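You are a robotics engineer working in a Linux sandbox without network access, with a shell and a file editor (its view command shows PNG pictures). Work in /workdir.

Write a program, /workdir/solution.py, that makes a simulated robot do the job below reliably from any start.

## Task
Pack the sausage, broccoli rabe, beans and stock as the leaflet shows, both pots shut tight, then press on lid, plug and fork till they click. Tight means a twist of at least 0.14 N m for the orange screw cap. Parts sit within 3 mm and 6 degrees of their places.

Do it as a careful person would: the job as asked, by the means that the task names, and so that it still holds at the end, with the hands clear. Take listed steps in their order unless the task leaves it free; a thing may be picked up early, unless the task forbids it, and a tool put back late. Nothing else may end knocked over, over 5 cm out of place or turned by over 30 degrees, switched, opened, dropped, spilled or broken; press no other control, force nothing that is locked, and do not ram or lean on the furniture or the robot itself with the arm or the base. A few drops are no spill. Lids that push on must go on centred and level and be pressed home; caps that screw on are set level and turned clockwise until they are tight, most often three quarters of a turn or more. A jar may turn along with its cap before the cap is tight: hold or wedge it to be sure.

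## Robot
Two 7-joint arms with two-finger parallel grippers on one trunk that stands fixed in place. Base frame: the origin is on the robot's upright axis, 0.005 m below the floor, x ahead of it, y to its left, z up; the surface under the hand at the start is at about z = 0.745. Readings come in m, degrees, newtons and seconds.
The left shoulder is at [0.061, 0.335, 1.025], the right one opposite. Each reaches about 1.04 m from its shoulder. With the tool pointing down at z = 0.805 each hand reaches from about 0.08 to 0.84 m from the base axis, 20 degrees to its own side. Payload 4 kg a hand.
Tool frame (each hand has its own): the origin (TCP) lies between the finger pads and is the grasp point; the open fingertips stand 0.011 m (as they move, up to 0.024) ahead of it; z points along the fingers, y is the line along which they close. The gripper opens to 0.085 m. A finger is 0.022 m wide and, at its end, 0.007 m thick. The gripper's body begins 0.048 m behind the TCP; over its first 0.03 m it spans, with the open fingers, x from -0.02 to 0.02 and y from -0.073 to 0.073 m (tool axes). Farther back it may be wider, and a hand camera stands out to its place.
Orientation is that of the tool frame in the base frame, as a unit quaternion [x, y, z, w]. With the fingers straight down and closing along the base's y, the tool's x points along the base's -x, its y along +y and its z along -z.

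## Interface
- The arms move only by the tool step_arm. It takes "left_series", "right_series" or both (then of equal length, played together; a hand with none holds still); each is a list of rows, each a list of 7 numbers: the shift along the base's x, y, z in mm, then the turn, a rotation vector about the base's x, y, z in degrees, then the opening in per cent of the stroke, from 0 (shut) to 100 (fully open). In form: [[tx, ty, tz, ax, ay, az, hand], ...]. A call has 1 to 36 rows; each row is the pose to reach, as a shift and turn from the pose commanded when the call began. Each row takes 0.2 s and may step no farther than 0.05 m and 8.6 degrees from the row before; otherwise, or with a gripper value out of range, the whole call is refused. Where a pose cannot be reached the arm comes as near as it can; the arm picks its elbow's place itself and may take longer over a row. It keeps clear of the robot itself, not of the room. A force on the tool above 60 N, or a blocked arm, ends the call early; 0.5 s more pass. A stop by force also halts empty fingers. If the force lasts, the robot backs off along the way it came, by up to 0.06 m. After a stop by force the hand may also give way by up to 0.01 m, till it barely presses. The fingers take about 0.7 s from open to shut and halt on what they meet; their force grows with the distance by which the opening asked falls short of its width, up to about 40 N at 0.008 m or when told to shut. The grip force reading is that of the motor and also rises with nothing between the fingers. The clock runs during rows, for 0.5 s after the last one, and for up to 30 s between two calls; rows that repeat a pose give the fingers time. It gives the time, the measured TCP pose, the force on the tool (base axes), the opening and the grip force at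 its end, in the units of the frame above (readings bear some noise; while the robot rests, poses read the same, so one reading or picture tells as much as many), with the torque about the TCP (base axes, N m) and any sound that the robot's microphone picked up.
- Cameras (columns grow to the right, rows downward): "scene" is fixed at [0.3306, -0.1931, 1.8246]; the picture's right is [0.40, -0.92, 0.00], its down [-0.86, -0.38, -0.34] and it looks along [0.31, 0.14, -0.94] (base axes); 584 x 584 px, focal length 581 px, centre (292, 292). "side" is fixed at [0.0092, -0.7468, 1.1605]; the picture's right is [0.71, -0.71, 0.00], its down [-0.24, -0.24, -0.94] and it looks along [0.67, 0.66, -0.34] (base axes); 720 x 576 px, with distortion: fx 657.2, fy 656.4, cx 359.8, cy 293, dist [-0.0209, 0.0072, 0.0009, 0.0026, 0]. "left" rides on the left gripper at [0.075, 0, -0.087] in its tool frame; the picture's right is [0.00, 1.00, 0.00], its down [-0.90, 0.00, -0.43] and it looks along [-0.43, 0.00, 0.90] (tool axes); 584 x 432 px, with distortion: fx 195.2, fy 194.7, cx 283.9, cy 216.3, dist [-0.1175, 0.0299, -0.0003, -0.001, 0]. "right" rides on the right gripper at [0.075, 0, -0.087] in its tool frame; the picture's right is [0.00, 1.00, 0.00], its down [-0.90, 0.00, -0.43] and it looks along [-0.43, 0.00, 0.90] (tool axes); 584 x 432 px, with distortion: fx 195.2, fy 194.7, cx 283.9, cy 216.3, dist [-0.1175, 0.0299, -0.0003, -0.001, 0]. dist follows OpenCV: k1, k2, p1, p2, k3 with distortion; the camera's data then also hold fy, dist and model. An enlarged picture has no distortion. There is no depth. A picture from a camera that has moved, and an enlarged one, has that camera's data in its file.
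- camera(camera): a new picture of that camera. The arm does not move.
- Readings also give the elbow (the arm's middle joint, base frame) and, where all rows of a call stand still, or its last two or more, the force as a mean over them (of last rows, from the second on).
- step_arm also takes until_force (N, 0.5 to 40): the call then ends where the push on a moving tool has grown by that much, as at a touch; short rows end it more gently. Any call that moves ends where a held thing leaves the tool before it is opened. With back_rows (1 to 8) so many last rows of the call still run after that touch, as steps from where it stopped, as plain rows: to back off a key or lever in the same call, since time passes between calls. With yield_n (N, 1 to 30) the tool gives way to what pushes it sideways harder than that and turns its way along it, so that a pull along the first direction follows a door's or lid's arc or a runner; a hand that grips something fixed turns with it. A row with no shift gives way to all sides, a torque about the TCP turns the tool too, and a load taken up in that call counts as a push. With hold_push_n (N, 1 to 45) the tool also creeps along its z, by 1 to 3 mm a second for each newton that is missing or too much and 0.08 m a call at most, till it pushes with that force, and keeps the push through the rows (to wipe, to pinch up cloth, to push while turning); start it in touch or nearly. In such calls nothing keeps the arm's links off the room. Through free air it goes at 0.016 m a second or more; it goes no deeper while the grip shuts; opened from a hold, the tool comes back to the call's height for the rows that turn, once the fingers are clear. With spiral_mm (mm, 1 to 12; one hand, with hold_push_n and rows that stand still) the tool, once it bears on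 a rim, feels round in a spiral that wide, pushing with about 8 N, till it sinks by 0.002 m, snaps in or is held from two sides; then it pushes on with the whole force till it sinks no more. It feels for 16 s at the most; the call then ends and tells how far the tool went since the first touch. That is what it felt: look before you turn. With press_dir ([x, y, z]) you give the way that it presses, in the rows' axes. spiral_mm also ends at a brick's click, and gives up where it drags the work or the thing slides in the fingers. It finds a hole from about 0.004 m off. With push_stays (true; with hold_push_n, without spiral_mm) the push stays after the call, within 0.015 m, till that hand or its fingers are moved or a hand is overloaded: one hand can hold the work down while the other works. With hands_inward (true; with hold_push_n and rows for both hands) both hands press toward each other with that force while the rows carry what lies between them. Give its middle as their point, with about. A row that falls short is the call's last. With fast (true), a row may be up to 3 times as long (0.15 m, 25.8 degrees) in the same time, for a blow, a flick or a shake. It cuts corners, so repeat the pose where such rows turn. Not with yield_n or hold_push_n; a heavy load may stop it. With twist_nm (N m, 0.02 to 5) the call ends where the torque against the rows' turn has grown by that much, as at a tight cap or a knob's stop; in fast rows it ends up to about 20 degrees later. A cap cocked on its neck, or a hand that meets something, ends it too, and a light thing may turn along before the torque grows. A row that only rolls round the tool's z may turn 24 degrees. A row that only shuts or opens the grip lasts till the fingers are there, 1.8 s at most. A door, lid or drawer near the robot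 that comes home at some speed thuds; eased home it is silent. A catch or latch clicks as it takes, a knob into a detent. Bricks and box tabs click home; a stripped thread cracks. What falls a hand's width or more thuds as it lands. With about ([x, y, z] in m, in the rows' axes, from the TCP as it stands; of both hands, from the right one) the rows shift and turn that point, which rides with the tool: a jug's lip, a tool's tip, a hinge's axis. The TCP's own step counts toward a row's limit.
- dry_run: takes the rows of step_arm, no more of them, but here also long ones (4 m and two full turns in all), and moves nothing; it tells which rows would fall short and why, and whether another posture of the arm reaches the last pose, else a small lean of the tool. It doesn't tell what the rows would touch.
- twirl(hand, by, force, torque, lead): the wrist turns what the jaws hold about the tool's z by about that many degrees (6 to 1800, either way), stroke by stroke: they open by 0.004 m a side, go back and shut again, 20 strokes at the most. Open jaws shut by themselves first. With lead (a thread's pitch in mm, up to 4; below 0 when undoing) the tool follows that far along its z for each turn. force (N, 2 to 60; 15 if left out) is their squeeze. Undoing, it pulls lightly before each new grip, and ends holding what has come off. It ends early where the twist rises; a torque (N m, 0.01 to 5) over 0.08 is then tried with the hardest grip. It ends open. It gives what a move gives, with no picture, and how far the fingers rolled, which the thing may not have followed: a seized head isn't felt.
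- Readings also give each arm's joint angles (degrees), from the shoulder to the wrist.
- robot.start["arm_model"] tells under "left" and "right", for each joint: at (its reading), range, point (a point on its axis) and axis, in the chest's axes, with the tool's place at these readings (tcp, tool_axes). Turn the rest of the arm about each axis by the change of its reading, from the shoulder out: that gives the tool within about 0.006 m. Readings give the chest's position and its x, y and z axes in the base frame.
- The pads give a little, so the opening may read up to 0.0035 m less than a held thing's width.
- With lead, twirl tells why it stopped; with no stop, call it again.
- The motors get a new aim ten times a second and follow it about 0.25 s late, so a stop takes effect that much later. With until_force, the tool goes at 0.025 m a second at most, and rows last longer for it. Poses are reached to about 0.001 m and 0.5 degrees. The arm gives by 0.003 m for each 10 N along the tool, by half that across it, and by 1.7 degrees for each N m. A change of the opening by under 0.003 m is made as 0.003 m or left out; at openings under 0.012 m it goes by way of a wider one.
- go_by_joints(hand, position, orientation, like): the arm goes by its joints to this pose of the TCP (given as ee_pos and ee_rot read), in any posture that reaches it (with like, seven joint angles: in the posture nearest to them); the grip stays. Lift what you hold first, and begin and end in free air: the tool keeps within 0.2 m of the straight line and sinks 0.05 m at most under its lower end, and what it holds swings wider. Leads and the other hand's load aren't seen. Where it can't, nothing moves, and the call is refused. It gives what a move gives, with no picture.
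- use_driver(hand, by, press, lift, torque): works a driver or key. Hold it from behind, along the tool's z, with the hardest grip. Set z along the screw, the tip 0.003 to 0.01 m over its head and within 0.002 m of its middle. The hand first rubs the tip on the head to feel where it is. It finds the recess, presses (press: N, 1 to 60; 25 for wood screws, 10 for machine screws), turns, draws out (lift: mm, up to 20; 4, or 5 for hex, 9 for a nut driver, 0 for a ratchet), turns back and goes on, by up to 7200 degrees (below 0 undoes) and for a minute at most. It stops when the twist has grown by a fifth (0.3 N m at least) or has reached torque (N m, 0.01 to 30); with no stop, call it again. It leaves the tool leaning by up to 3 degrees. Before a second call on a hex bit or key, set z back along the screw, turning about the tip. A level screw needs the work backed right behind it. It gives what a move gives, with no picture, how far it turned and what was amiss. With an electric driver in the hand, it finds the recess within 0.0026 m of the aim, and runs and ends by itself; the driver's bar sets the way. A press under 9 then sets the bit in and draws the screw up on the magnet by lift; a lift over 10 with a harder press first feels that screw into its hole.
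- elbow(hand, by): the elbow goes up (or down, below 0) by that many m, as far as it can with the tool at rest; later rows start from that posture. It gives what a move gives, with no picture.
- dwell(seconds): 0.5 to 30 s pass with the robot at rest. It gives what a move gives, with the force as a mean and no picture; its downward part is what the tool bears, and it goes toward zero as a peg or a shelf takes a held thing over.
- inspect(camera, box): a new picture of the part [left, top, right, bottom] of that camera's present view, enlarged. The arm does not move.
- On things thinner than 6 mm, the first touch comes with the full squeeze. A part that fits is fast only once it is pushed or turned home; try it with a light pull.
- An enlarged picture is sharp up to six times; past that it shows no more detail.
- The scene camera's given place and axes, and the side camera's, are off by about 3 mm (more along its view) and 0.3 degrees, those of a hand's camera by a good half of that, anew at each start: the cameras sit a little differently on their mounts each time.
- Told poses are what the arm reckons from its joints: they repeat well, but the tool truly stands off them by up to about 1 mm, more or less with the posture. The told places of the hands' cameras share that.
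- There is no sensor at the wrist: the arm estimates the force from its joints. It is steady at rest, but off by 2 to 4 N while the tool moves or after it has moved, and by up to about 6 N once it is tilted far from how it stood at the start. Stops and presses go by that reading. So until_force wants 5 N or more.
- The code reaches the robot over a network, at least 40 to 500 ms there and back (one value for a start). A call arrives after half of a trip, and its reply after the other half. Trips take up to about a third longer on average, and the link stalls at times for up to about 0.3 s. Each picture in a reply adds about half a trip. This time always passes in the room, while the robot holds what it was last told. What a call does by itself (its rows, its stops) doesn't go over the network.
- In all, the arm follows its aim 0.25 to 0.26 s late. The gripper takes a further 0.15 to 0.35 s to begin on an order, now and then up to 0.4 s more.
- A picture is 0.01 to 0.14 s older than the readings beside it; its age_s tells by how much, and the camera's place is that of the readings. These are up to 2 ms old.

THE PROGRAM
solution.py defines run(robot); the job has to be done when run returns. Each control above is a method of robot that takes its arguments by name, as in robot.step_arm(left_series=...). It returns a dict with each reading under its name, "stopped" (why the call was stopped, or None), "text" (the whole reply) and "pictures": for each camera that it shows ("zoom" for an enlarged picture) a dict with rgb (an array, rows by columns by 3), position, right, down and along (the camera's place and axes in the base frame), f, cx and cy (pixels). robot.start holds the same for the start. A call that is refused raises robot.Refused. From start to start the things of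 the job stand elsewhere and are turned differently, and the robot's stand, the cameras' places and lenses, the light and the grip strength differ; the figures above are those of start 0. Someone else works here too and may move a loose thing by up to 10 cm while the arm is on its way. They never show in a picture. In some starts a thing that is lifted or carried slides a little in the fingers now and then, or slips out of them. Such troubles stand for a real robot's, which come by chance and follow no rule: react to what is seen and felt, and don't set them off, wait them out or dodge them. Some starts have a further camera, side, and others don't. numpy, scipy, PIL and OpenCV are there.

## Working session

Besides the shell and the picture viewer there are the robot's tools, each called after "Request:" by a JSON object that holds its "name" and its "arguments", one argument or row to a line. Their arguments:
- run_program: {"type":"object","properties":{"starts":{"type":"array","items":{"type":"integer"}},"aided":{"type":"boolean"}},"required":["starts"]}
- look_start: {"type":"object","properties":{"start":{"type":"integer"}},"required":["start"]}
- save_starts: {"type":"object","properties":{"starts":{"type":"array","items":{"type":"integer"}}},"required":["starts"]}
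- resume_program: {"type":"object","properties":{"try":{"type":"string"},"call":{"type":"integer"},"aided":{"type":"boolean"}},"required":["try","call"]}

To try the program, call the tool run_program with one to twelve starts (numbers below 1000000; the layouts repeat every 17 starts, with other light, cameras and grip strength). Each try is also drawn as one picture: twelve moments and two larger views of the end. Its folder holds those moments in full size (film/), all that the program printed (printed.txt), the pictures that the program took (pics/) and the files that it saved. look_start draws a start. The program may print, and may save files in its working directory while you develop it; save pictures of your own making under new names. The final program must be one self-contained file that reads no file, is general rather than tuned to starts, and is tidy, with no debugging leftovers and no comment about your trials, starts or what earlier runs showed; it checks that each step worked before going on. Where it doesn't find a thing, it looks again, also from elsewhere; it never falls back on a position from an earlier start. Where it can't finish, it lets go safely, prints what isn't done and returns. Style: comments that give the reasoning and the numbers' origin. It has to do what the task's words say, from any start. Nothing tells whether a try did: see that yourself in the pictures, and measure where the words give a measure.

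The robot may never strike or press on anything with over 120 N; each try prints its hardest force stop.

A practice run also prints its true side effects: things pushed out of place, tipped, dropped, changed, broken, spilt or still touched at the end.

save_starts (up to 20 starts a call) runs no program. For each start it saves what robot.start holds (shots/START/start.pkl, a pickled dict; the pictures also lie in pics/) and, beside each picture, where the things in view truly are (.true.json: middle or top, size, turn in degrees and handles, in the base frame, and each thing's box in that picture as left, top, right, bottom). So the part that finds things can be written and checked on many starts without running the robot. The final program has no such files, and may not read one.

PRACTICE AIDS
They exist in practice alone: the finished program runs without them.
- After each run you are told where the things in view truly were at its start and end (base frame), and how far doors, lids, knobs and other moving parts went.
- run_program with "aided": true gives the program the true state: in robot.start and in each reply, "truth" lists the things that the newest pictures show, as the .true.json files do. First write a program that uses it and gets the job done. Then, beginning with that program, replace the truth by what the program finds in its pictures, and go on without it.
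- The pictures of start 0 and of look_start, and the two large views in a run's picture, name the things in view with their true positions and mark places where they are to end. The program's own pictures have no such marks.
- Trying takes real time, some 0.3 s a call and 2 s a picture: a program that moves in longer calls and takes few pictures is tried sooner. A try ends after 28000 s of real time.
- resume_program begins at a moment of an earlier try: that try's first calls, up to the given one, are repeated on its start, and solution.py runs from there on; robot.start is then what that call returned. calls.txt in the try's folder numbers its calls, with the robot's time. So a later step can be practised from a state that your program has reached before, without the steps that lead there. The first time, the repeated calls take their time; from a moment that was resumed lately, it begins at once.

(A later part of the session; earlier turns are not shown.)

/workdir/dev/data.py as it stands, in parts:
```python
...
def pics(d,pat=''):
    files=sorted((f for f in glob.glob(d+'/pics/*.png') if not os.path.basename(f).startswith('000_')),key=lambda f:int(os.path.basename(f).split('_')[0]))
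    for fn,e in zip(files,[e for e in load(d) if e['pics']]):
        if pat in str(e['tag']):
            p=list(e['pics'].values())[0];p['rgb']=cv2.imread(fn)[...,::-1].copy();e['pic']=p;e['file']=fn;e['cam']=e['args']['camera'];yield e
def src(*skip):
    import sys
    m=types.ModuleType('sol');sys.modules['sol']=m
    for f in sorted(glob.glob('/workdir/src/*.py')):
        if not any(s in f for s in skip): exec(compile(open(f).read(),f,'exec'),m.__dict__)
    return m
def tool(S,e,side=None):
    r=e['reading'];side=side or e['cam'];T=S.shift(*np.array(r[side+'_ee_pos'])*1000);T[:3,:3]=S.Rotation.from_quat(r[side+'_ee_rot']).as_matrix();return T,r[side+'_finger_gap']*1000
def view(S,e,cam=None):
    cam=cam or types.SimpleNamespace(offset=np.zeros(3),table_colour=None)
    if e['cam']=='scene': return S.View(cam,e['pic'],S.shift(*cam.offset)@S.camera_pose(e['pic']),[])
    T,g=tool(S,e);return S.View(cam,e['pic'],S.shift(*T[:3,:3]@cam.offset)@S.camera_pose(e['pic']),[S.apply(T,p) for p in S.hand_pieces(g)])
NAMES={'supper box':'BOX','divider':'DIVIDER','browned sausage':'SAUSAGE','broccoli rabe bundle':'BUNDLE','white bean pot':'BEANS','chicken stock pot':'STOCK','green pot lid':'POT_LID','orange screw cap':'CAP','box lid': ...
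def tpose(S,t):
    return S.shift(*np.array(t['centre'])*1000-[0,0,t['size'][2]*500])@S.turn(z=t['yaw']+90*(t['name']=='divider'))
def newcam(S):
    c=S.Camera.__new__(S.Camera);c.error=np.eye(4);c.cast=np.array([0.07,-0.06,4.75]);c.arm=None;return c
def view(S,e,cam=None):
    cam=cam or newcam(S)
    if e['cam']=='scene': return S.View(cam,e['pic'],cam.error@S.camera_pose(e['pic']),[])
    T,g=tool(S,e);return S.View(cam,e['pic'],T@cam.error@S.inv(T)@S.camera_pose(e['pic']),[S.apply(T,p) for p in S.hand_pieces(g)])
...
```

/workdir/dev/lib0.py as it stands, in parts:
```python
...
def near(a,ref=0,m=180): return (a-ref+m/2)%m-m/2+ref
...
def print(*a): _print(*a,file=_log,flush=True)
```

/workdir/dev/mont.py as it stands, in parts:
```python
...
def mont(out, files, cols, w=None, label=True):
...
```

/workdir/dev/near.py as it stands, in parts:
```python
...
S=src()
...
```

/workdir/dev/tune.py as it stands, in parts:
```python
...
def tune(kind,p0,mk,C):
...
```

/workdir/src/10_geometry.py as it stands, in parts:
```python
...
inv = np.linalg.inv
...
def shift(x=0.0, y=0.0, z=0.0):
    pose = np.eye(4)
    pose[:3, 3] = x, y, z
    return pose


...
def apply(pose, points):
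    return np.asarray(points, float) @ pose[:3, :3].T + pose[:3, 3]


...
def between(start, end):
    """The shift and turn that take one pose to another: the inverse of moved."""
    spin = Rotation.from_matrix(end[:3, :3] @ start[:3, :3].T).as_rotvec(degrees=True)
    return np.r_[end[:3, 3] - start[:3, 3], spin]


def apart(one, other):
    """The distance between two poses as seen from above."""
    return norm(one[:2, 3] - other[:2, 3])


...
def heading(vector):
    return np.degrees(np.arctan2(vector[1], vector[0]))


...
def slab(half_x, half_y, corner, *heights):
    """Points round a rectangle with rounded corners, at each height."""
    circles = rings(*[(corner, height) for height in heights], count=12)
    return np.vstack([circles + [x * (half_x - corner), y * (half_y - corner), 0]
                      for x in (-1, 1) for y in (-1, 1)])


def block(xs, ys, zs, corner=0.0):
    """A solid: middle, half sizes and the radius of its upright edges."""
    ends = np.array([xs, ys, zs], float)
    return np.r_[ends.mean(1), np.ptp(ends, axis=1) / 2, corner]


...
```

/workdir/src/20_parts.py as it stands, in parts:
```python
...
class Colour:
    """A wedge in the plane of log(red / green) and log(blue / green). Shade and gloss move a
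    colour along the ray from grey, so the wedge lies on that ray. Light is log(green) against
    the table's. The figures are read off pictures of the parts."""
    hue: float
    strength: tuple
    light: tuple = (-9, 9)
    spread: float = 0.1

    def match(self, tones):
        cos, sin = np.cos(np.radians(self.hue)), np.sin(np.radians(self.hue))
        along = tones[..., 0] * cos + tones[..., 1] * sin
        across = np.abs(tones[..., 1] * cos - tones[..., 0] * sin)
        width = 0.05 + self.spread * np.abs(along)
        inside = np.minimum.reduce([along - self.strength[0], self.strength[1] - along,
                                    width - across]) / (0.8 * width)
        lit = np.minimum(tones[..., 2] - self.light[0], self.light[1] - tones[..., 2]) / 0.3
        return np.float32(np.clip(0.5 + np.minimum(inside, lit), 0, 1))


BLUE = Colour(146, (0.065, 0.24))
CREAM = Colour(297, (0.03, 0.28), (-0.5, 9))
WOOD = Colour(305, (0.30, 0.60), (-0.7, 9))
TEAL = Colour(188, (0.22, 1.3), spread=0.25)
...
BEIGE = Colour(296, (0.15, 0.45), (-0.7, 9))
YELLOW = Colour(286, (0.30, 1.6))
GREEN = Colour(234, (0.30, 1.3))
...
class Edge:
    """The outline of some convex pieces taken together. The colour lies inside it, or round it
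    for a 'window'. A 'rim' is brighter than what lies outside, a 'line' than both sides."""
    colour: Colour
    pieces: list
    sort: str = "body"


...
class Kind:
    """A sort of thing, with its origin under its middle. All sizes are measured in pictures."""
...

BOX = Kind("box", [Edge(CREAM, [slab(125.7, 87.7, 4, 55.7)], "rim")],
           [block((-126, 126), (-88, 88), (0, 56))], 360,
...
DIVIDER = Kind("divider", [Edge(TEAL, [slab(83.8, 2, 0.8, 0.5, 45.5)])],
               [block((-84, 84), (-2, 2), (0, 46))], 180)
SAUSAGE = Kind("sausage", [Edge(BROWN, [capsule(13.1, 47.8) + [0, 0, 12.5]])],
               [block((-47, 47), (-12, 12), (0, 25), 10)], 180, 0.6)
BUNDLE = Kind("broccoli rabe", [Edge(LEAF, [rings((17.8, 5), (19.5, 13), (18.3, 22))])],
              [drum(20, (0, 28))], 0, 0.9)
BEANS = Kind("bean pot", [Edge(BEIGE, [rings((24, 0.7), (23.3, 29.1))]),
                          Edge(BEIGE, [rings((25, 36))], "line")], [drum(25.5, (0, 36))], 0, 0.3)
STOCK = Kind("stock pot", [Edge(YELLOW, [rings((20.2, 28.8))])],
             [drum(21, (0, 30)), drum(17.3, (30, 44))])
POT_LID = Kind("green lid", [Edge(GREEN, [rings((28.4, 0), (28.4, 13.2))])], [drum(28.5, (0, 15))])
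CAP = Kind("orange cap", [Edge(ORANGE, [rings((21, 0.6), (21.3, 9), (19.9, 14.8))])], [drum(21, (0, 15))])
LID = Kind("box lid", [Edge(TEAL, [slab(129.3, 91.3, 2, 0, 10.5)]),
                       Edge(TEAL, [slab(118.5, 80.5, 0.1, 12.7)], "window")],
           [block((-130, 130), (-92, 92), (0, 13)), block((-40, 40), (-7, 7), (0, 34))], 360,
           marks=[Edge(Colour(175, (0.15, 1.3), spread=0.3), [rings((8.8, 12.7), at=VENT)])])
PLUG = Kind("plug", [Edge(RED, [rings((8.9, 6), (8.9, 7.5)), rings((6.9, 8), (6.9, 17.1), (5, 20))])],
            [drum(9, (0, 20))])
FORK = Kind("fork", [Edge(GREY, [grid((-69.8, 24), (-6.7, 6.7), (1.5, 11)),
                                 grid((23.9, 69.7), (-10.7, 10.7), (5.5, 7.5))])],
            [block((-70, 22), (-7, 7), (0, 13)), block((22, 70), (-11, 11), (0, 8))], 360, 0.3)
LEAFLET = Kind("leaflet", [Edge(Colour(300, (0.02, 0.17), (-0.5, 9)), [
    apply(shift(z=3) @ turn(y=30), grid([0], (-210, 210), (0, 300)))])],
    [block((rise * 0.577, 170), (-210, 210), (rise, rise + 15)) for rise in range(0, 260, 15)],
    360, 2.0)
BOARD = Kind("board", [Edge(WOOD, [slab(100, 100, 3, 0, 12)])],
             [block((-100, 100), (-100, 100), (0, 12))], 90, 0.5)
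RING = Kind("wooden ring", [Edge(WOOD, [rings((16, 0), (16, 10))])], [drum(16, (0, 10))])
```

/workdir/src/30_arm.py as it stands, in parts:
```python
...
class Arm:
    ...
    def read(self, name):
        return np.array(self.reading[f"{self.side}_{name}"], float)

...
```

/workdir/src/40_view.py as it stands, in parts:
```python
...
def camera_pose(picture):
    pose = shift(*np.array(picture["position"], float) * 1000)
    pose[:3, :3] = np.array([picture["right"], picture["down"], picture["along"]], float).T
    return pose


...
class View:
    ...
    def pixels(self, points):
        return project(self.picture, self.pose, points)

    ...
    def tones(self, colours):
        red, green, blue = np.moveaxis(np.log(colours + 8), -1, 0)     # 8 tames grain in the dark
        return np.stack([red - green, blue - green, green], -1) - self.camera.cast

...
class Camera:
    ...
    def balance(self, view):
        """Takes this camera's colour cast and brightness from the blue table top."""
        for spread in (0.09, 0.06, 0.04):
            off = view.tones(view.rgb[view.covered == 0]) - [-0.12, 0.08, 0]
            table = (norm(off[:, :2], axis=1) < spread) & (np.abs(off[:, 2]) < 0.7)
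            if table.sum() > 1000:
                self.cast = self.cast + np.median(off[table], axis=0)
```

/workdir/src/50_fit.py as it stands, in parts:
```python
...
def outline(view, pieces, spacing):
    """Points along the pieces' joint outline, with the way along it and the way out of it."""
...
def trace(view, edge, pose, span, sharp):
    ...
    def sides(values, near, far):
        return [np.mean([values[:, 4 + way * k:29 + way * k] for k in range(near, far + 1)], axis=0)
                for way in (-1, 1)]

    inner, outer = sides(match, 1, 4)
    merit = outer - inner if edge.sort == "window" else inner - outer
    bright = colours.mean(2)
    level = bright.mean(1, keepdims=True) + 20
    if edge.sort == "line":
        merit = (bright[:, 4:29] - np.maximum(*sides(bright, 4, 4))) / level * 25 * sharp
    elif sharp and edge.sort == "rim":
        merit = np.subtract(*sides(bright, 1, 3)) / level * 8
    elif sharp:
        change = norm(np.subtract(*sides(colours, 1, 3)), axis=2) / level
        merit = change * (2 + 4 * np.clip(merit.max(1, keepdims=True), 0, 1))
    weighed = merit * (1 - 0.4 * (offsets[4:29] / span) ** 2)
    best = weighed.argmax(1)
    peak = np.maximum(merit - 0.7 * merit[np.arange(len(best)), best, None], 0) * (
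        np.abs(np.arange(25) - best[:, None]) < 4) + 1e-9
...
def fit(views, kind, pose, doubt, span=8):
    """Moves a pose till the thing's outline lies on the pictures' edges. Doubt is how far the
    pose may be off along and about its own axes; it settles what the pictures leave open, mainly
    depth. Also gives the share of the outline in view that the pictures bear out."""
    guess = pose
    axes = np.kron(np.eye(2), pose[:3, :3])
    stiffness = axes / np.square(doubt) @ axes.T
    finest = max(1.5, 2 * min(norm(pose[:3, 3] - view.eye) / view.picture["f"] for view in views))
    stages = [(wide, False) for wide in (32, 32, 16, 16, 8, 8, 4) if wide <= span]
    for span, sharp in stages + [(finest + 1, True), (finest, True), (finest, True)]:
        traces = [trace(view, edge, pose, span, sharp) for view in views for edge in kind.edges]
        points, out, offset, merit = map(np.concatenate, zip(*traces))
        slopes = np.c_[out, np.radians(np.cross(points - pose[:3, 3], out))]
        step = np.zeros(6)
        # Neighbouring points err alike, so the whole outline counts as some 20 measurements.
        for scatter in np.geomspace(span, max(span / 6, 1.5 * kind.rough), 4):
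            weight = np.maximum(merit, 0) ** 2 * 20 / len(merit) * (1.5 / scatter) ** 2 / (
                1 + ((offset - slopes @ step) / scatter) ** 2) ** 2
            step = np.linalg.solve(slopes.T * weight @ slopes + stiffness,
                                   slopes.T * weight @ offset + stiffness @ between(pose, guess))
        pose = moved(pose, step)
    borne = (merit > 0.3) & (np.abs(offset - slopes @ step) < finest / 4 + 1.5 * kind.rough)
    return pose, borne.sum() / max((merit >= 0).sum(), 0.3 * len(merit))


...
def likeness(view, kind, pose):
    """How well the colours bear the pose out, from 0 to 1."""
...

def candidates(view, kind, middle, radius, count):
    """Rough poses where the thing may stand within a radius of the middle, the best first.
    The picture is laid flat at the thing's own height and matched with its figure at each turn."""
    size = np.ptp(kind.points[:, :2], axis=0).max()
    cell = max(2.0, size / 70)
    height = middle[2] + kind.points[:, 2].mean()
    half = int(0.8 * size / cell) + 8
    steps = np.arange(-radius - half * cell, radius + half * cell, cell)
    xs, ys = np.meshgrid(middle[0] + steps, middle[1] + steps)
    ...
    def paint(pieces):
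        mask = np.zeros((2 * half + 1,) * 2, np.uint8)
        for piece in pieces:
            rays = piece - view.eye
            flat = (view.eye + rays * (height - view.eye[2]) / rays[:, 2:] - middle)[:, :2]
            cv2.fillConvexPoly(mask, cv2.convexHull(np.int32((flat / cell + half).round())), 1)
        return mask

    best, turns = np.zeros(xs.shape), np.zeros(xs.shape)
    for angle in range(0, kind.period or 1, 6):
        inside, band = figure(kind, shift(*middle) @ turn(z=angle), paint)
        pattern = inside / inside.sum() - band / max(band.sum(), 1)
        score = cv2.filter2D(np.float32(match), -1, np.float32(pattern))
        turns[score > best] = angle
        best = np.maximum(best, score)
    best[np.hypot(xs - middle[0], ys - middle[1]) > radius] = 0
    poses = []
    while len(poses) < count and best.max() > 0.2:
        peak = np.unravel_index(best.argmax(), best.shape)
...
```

View /workdir/tmp/a.png

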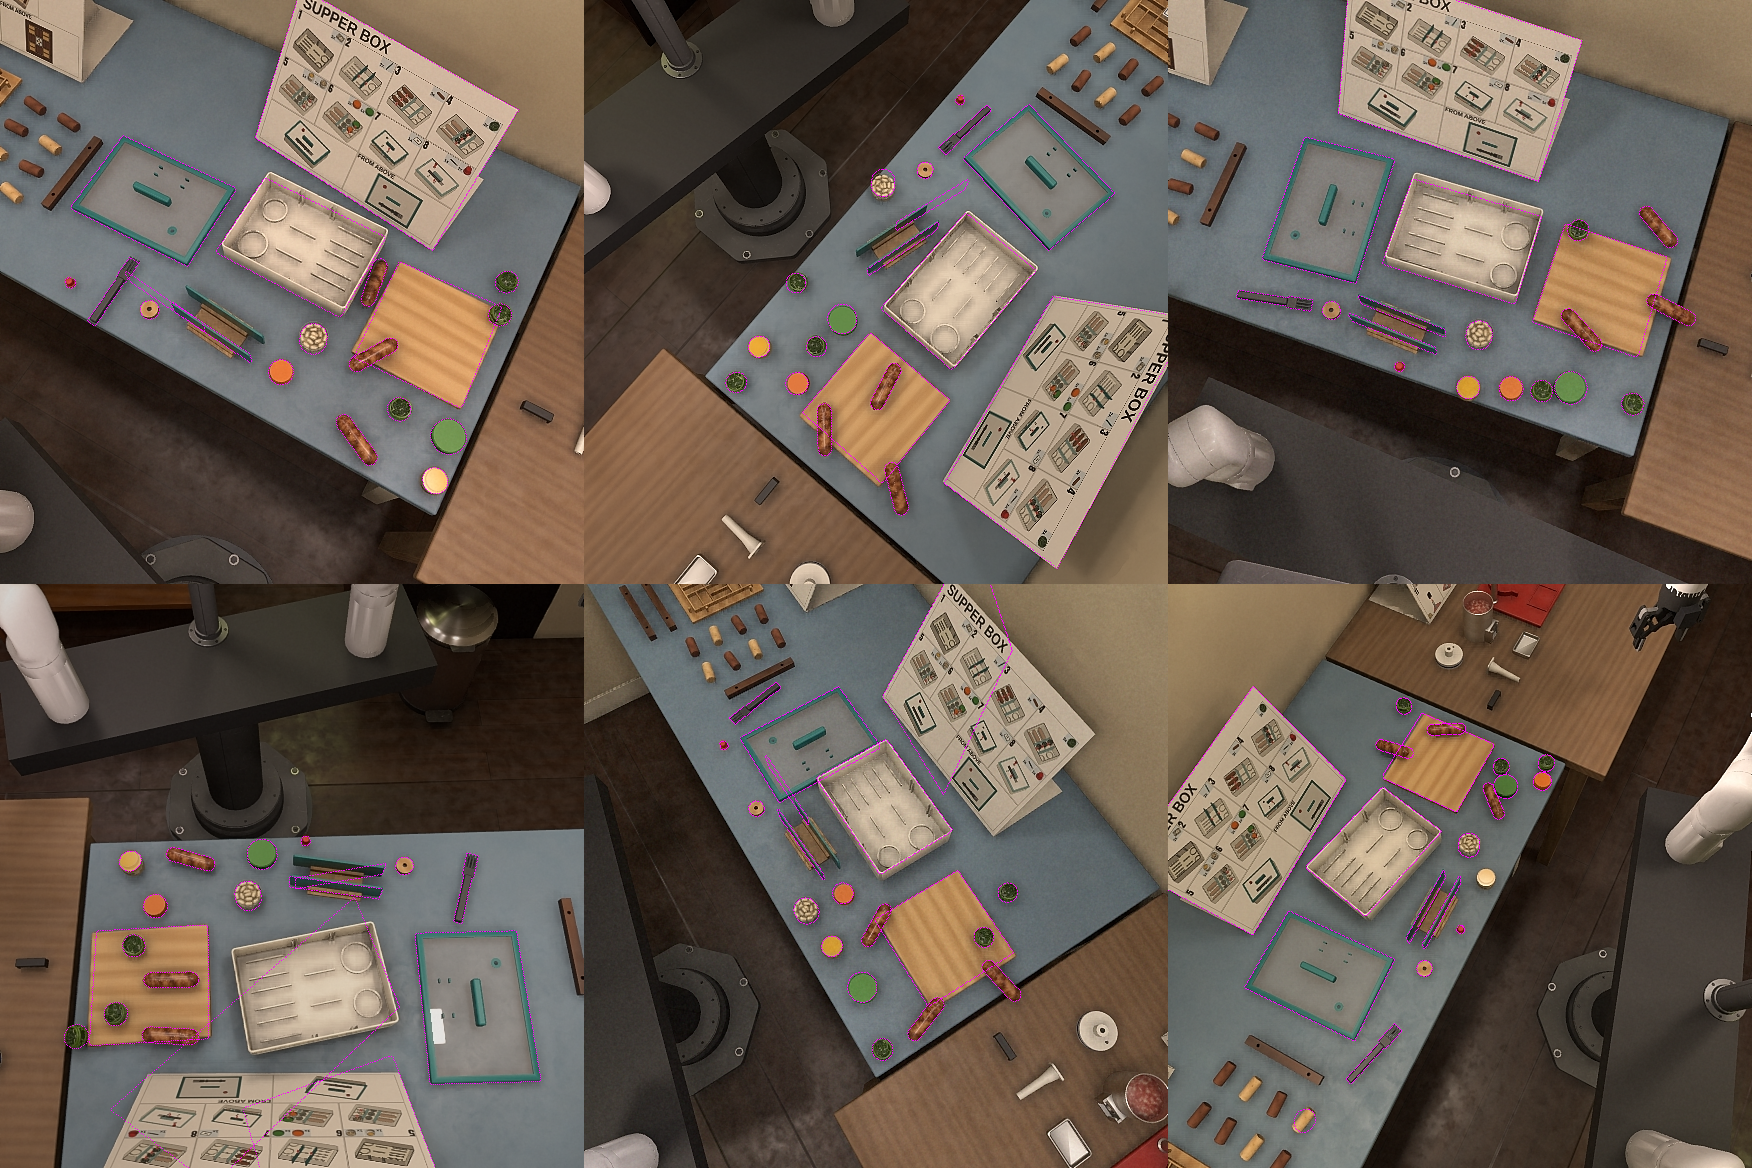

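```bash
cd /workdir && python - <<'E'
p='src/20_parts.py';s=open(p).read()
s=s.replace('''    spread: float = 0.1

''','''    spread: float = 0.1
    gloss: float = 0.0      # how much paler it may be where a lamp is mirrored in it

''')
s=s.replace('''        inside = np.minimum.reduce([along - self.strength[0], self.strength[1] - along,
''','''        palest = self.strength[0] - self.gloss * np.clip(tones[..., 2] * 4 - 1.2, 0, 1)
        inside = np.minimum.reduce([along - palest, self.strength[1] - along,
''')
s=s.replace("YELLOW = Colour(286, (0.30, 1.6))","YELLOW = Colour(285, (0.30, 1.6), gloss=0.16)")
s=s.replace('''BOX = Kind("box", [Edge(CREAM, [slab(125.7, 87.7, 4, 55.7)], "rim")],''','''BOX = Kind("box", [Edge(CREAM, [slab(125.7, 87.7, 4, 5, 55.7)], "mass"),
                   Edge(CREAM, [slab(125.7, 87.7, 4, 55.7)], "rim")],''')
s=s.replace("CREAM = Colour(297, (0.03, 0.28), (-0.5, 9))","CREAM = Colour(297, (0.02, 0.28), (-0.8, 9))")
s=s.replace('''for a 'window'. A 'rim' is brighter than what lies outside, a 'line' than both sides."""''','''for a 'window'. A 'mass' serves only to get near. A 'rim' is brighter than what lies outside
    it and a 'line' brighter than both sides; these serve only at the last."""''')
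s=s.replace('''SAUSAGE = Kind(''','''RACK = Kind("rack", [Edge(TEAL, [DIVIDER.points + [0, y, 5] for y in (-20, 20)])],
            [block((-52, 52), (-32, 32), (0, 18))], 180)
SAUSAGE = Kind(''')
s=s.replace("slab(100, 100, 3, 0, 12)","slab(110, 100, 3, 0, 12)").replace("[block((-100, 100), (-100, 100), (0, 12))], 90","[block((-110, 110), (-100, 100), (0, 12))], 180")
open(p,'w').write(s)
p='src/50_fit.py';s=open(p).read()
s=s.replace("/ level * 25 * sharp","/ level * 25").replace('elif sharp and edge.sort == "rim"','elif edge.sort == "rim"')
s=s.replace('''for view in views for edge in kind.edges]
''','''for view in views for edge in kind.edges
                  if edge.sort not in (("mass",) if sharp else ("rim", "line"))]
''')
s=s.replace("def candidates(view, kind, middle, radius, count):","def candidates(view, kind, middle, radius, count, angles):")
s=s.replace("    for angle in range(0, kind.period or 1, 6):\n","    for angle in angles or range(0, kind.period or 1, 6):\n")
s+='''

def seek(view, kind, middle, radius, count=1, angles=None):
    """The likeliest poses of so many things of a kind, upright on the level of the middle."""
    span = 8 if np.ptp(kind.points) < 150 else 16 if np.ptp(kind.points) < 300 else 32
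    rated = []
    for rough in candidates(view, kind, np.asarray(middle), radius, count + 3, angles):
        pose, support = fit([view], kind, rough, (20, 20, 0.5, 0.01, 0.01, 10), span)
        rated.append((likeness(view, kind, pose) * (0.5 + support), pose))
    poses = []
    for score, pose in sorted(rated, key=lambda pair: -pair[0]):
        if score > 0.3 and all(apart(pose, other) > 20 for other in poses):
            poses.append(pose)
    return poses[:count]
'''
open(p,'w').write(s)
E
cat > dev/scene.py <<'E'
from near import *
import time
ims=[];COUNT=dict(SAUSAGE=3,BUNDLE=3);sc=[]
lk=S.likeness;ft=S.fit
def f2(*a): r=ft(*a);f2.s=r[1];return r
def l2(v,K,P): r=lk(v,K,P);sc.append((r*(.5+f2.s),P));return r
S.fit=f2;S.likeness=l2
for d in sorted(glob.glob('runs/01[78]_*')):
    e=next(pics(d,'scene'));c=newcam(S);v=view(S,e,c);c.balance(v);im=np.ascontiguousarray(e['pic']['rgb']).copy();t0=time.time();line=d[-3:]
    for kind in 'BOX LEAFLET LID RACK POT_LID CAP PLUG BUNDLE SAUSAGE STOCK BEANS FORK BOARD RING'.split():
        K=getattr(S,kind);sc.clear();n=COUNT.get(kind,1)
        if kind=='LEAFLET':
            o=B[:3,1]*np.sign(B[0,1]);h=int(S.heading(o));got=S.seek(v,K,B[:3,3]+170*o,200,1,range(h-42,h+43,6))
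        else: got=S.seek(v,K,[600,0,740.],750,n)
        if kind=='BOX':B=got[0]
        TT=[tpose(S,t) for t in e['truth'] if NAMES.get(t['name'])==kind];line+=' '+kind[:4]
        line+='!'*sum(not any(S.apart(P,T)<12 for P in got) for T in TT)+' %d(%d'%(100*min([s for s,P in sc if any(P is Q for Q in got)]+[9]),100*max([s for s,P in sc if all(S.apart(P,Q)>20 for Q in got)]+[0]))
        for P in got:
            for p in v.pixels(S.outline(v,[S.apply(P,x) for x in K.edges[0].pieces],3)[0]): cv2.circle(im,tuple(np.int32(p.round())),0,(255,0,255))
            v.covered|=v.paint([S.apply(P,x) for x in K.edges[0].pieces])
    print(line,'%.0fs'%(time.time()-t0));ims.append(im)
mont('tmp/a.png',[ims[0],ims[5],ims[6]],3)
E
python dev/scene.py
```

```text
103 BOX 104(29 LEAF 125(32 LID 105(30 RACK 70(32 POT_ 95(0 CAP 72(0 PLUG 93(21 BUND 71(0 SAUS 95(25 STOC 125(0 BEAN 47(13 FORK 93(38 BOAR 90(48 RING 94(30 8s
101 BOX 138(37 LEAF 132(32 LID 120(26 RACK 46(0 POT_ 120(0 CAP 80(0 PLUG 83(37 BUND 89(0 SAUS 78(47 STOC 135(12 BEAN 64(28 FORK 69(35 BOAR 88(61 RING 86(32 8s
106 BOX 138(38 LEAF 115(34 LID 108(21 RACK 51(15 POT_ 98(0 CAP 86(0 PLUG 111(0 BUND 107(0 SAUS 98(44 STOC 128(0 BEAN 58(15 FORK 86(33 BOAR 88(62 RING 73(30 8s
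107 BOX 121(38 LEAF 117(30 LID 111(36 RACK 35(12 POT_ 89(0 CAP 41(17 PLUG 108(0 BUND 92(33 SAUS 80(28 STOC 138(24 BEAN 54(18 FORK 88(43 BOAR 112(30 RING 64(30 8s
111 BOX 124(42 LEAF 116(33 LID 113(32 RACK 55(0 POT_ 91(0 CAP 68(16 PLUG 110(0 BUND 102(0 SAUS 94(37 STOC 136(0 BEAN 57(22 FORK 107(34 BOAR 91(54 RING 71(33 8s
112 BOX 147(57 LEAF 131(25 LID 121(22 RACK 48(16 POT_ 97(0 CAP 82(15 PLUG 101(11 BUND! 103(34 SAUS! 80(27 STOC 122(22 BEAN 49(21 FORK 92(44 BOAR 95(74 RING 70(21 8s
115 BOX 125(36 LEAF 103(37 LID 101(23 RACK 37(26 POT_ 103(0 CAP 51(0 PLUG 104(29 BUND 94(0 SAUS 104(51 STOC 138(0 BEAN 57(21 FORK 95(38 BOAR 89(46 RING 65(34 8s
116 BOX 131(42 LEAF 122(33 LID 117(43 RACK 50(13 POT_ 112(0 CAP 98(26 PLUG 94(0 BUND 100(0 SAUS 69(20 STOC 92(0 BEAN 44(15 FORK 91(40 BOAR 85(42 RING 83(31 8s
```

View /workdir/tmp/a.png

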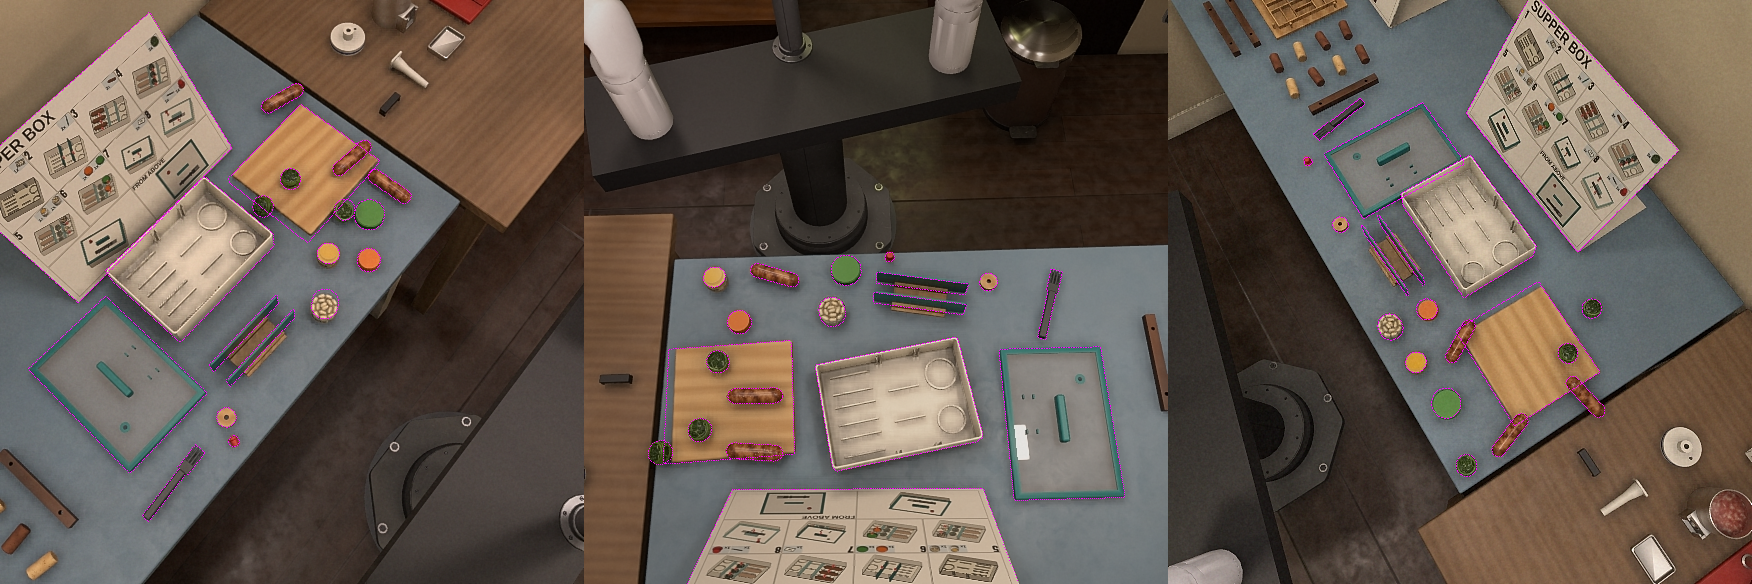

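```bash
cd /workdir
ls runs/016_start3 runs/015_start1 | head -20; tail -n 12 runs/016_start3/calls.txt | cut -c1-200; tail -n 22 runs/016_start3/log.txt | cut -c1-330; cat > tmp/f.py <<'E'
import sys;sys.path.insert(0,'dev')
from data import *
np.set_printoptions(suppress=True,linewidth=200,precision=2)
S=src()
for d in sorted(glob.glob('runs/01[78]_*'))[:3]:
    X=[S.between(S.shift(75,0,-87),S.inv(tool(S,e)[0])@S.camera_pose(e['pic'])) for e in pics(d) if e['cam']=='right'];print(np.mean(X,0),np.ptp(X,axis=0))
E
python tmp/f.py; python dev/near.py 0 DIVIDER SAUSAGE BUNDLE BEANS STOCK POT_LID CAP PLUG FORK 2>&1 | head -9
```

```text
runs/015_start1:
calls.txt
film
film.png
log.txt
pics
printed.txt
solution.py

runs/016_start3:
calls.txt
film
film.png
log.txt
pics
printed.txt
solution.py
88 158.8 s step_arm
89 161.8 s step_arm
90 166.2 s step_arm
91 167.4 s step_arm
92 169.6 s step_arm
93 172.7 s step_arm
94 175.7 s step_arm
95 175.8 s inspect
96 177.1 s step_arm
97 178.1 s step_arm
98 179.3 s step_arm
99 179.4 s inspect
up cmd [558.6 -83.8 832.8] d [-0.17 -1.03  0.1 ] [-0.34 -0.2   0.12] F [0.0, -0.8, -2.0] M [0.02, -0.09, -0.03] [28.4, 44.9, 4.2, 80.1, -3.7, 55.1, 42.7] 0.0221  []
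free cmd [558.6 -83.8 830.3] d [-0.27 -1.23 -0.16] [-0.04 -0.25  0.  ] F [0.9, 0.9, -1.6] M [-0.16, 0.04, -0.04] [7.9, 50.4, -34.7, 79.4, 30.8, 59.5, 167.4] 0.0221  []
load cmd [550.8 -87.6 793.2] d [ 5.86  4.69 28.23] [ 0.5  -1.16  0.36] F [-3.3, 0.2, 43.2] M [-0.62, 0.32, -0.14] [7.9, 50.6, -34.5, 81.2, 31.9, 56.7, 166.4] 0.0199  []
turn 45 cmd [550.8 -87.6 793.2] d [ 6.26  4.69 28.33] [ 0.61 -1.17  0.48] F [-0.8, -0.8, 41.7] M [-0.42, 0.25, 0.01] [9.1, 49.8, -31.8, 81.3, 29.4, 55.8, 156.4] 0.0188  []
     [('chicke', array([-49., -85.,  26.]), 81.0, 1), ('orange', array([-49., -85.,  45.]), -150.0, 1)]
turn 45 cmd [550.8 -87.6 793.2] d [ 6.66  4.79 28.03] [ 0.38 -1.25  0.51] F [-2.2, -2.2, 41.8] M [-0.21, 0.13, 0.03] [10.7, 49.1, -28.8, 81.2, 26.8, 55.1, 146.2] 0.0188  []
     [('chicke', array([-48., -86.,  26.]), 78.0, 1), ('orange', array([-48., -86.,  45.]), -162.0, 1)]
turn 45 cmd [550.8 -87.6 793.2] d [ 7.46  3.59 28.33] [ 0.6  -1.42  0.45] F [-1.9, -3.4, 41.3] M [-0.04, 0.28, 0.01] [12.0, 48.4, -26.0, 81.5, 24.3, 54.2, 136.2] 0.0188  []
     [('chicke', array([-48., -86.,  26.]), 69.0, 1), ('orange', array([-48., -86.,  45.]), -173.0, 1)]
turn 45 cmd [550.8 -87.6 793.2] d [ 7.26  2.99 27.73] [ 0.82 -1.3   0.29] F [-1.7, -2.7, 42.2] M [-0.35, 0.41, -0.08] [13.3, 47.8, -23.2, 81.7, 21.4, 53.4, 126.2] 0.0193  []
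     [('chicke', array([-48., -86.,  26.]), 57.0, 1), ('orange', array([-48., -86.,  45.]), 174.0, 1)]
turn 45 cmd [550.8 -87.6 793.2] d [ 6.96  3.79 27.93] [ 0.68 -1.39  0.57] F [-1.0, -3.0, 41.8] M [0.08, 0.43, -0.01] [15.1, 47.3, -20.2, 81.7, 18.8, 52.9, 116.1] 0.0193  []
     [('chicke', array([-48., -85.,  26.]), 45.0, 0), ('orange', array([-48., -85.,  45.]), 163.0, 1)]
turn 45 cmd [550.8 -87.6 793.2] d [ 6.36  4.59 27.73] [ 0.97 -1.61  0.22] F [-3.4, -3.5, 41.2] M [-0.04, 0.25, 0.02] [16.6, 46.6, -17.2, 82.1, 15.9, 51.9, 106.0] 0.0196  []
     [('chicke', array([-48., -84.,  26.]), 33.0, 0), ('orange', array([-48., -84.,  45.]), 150.0, 0)]
up cmd [558.6 -83.8 831.9] d [ 0.03 -0.23 -0.4 ] [0. 0. 0.] F [2.2, 1.3, -1.5] M [-0.24, 0.33, -0.08] [17.1, 46.7, -16.5, 79.2, 14.3, 56.3, 107.2] 0.0216  []
free cmd [558.6 -83.8 830.3] d [ 0.13 -0.33 -0.46] [ 0.04  0.25 -0.14] F [-0.4, 0.8, 1.2] M [-0.32, -0.05, -0.06] [8.2, 50.6, -34.0, 78.7, 29.7, 59.9, 168.3] 0.0216  []
load cmd [550.8 -87.6 792.9] d [ 7.06  4.49 27.43] [ 0.21 -1.38  0.  ] F [0.3, -0.3, 40.7] M [-0.61, 0.42, 0.0] [8.5, 50.5, -33.5, 81.0, 31.2, 56.6, 166.7] 0.0291  []
turn 45 cmd [559.  -83.7 821.4] d [0. 0. 0.] [0. 0. 0.] F [-0.5, 0.2, 2.7] M [-0.1, -0.01, -0.09] [17.8, 46.6, -14.9, 81.2, 13.6, 52.9, 101.4] 0.0221 stopped in row 11 (right hand): the held thing left the tool; the commanded pose is now the measured one []
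     [('chicke', array([-48., -85.,  26.]), -43.0, 0), ('orange', array([-48., -85.,  45.]), 74.0, 0)]
up cmd [558.6 -83.8 831.6] d [-0.07 -1.43 -1.8 ] [ 0.    0.   -0.15] F [-0.3, 0.6, -1.5] M [-0.19, 0.03, -0.08] [17.6, 45.8, -15.2, 81.1, 13.5, 53.8, 101.5] 0.0224  []
     [('chicke', array([-48., -86.,  26.]), -43.0, 0), ('orange', array([-48., -86.,  45.]), 74.0, 0)]
[  0.83  -0.01   1.15 -19.97 -20.01  88.4 ] [0.58 0.78 1.34 0.21 0.13 0.14]
[  0.78  -0.09   1.16 -19.96 -19.96  88.42] [0.65 0.47 0.61 0.2  0.21 0.14]
[  0.77  -0.06   1.16 -19.95 -19.96  88.39] [0.58 0.41 0.45 0.2  0.13 0.16]
DIVIDER 8 [ 0.36  0.2  -0.05 -0.29  0.69] [0.31 0.32 0.53 0.33 0.04] minsup 0.61
SAUSAGE 6 [ 0.69 -0.08  0.23 -0.02  0.99] [0.38 0.33 0.41 0.2  0.02] minsup 0.95
BUNDLE 7 [-0.24 -0.14 -1.96  0.    1.  ] [0.78 0.69 2.45 0.   0.01] minsup 0.96
BEANS 7 [ 0.42 -0.05  0.13  0.    0.83] [0.65 0.28 0.67 0.   0.1 ] minsup 0.61
STOCK 8 [ 0.37 -0.2  -0.12  0.    0.98] [0.47 0.49 0.29 0.   0.03] minsup 0.9
POT_LID 8 [ 0.38 -0.1  -0.26  0.    0.95] [0.51 0.56 0.53 0.   0.05] minsup 0.83
CAP 7 [ 0.42 -0.14  0.08  0.    0.98] [0.24 0.47 0.65 0.   0.01] minsup 0.96
PLUG 7 [ 0.43 -0.46  0.19  0.    0.95] [0.59 0.47 0.59 0.   0.04] minsup 0.88
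FORK 8 [ 0.09 -0.23 -0.62  0.16  0.87] [0.46 0.49 0.57 0.35 0.05] minsup 0.84
```

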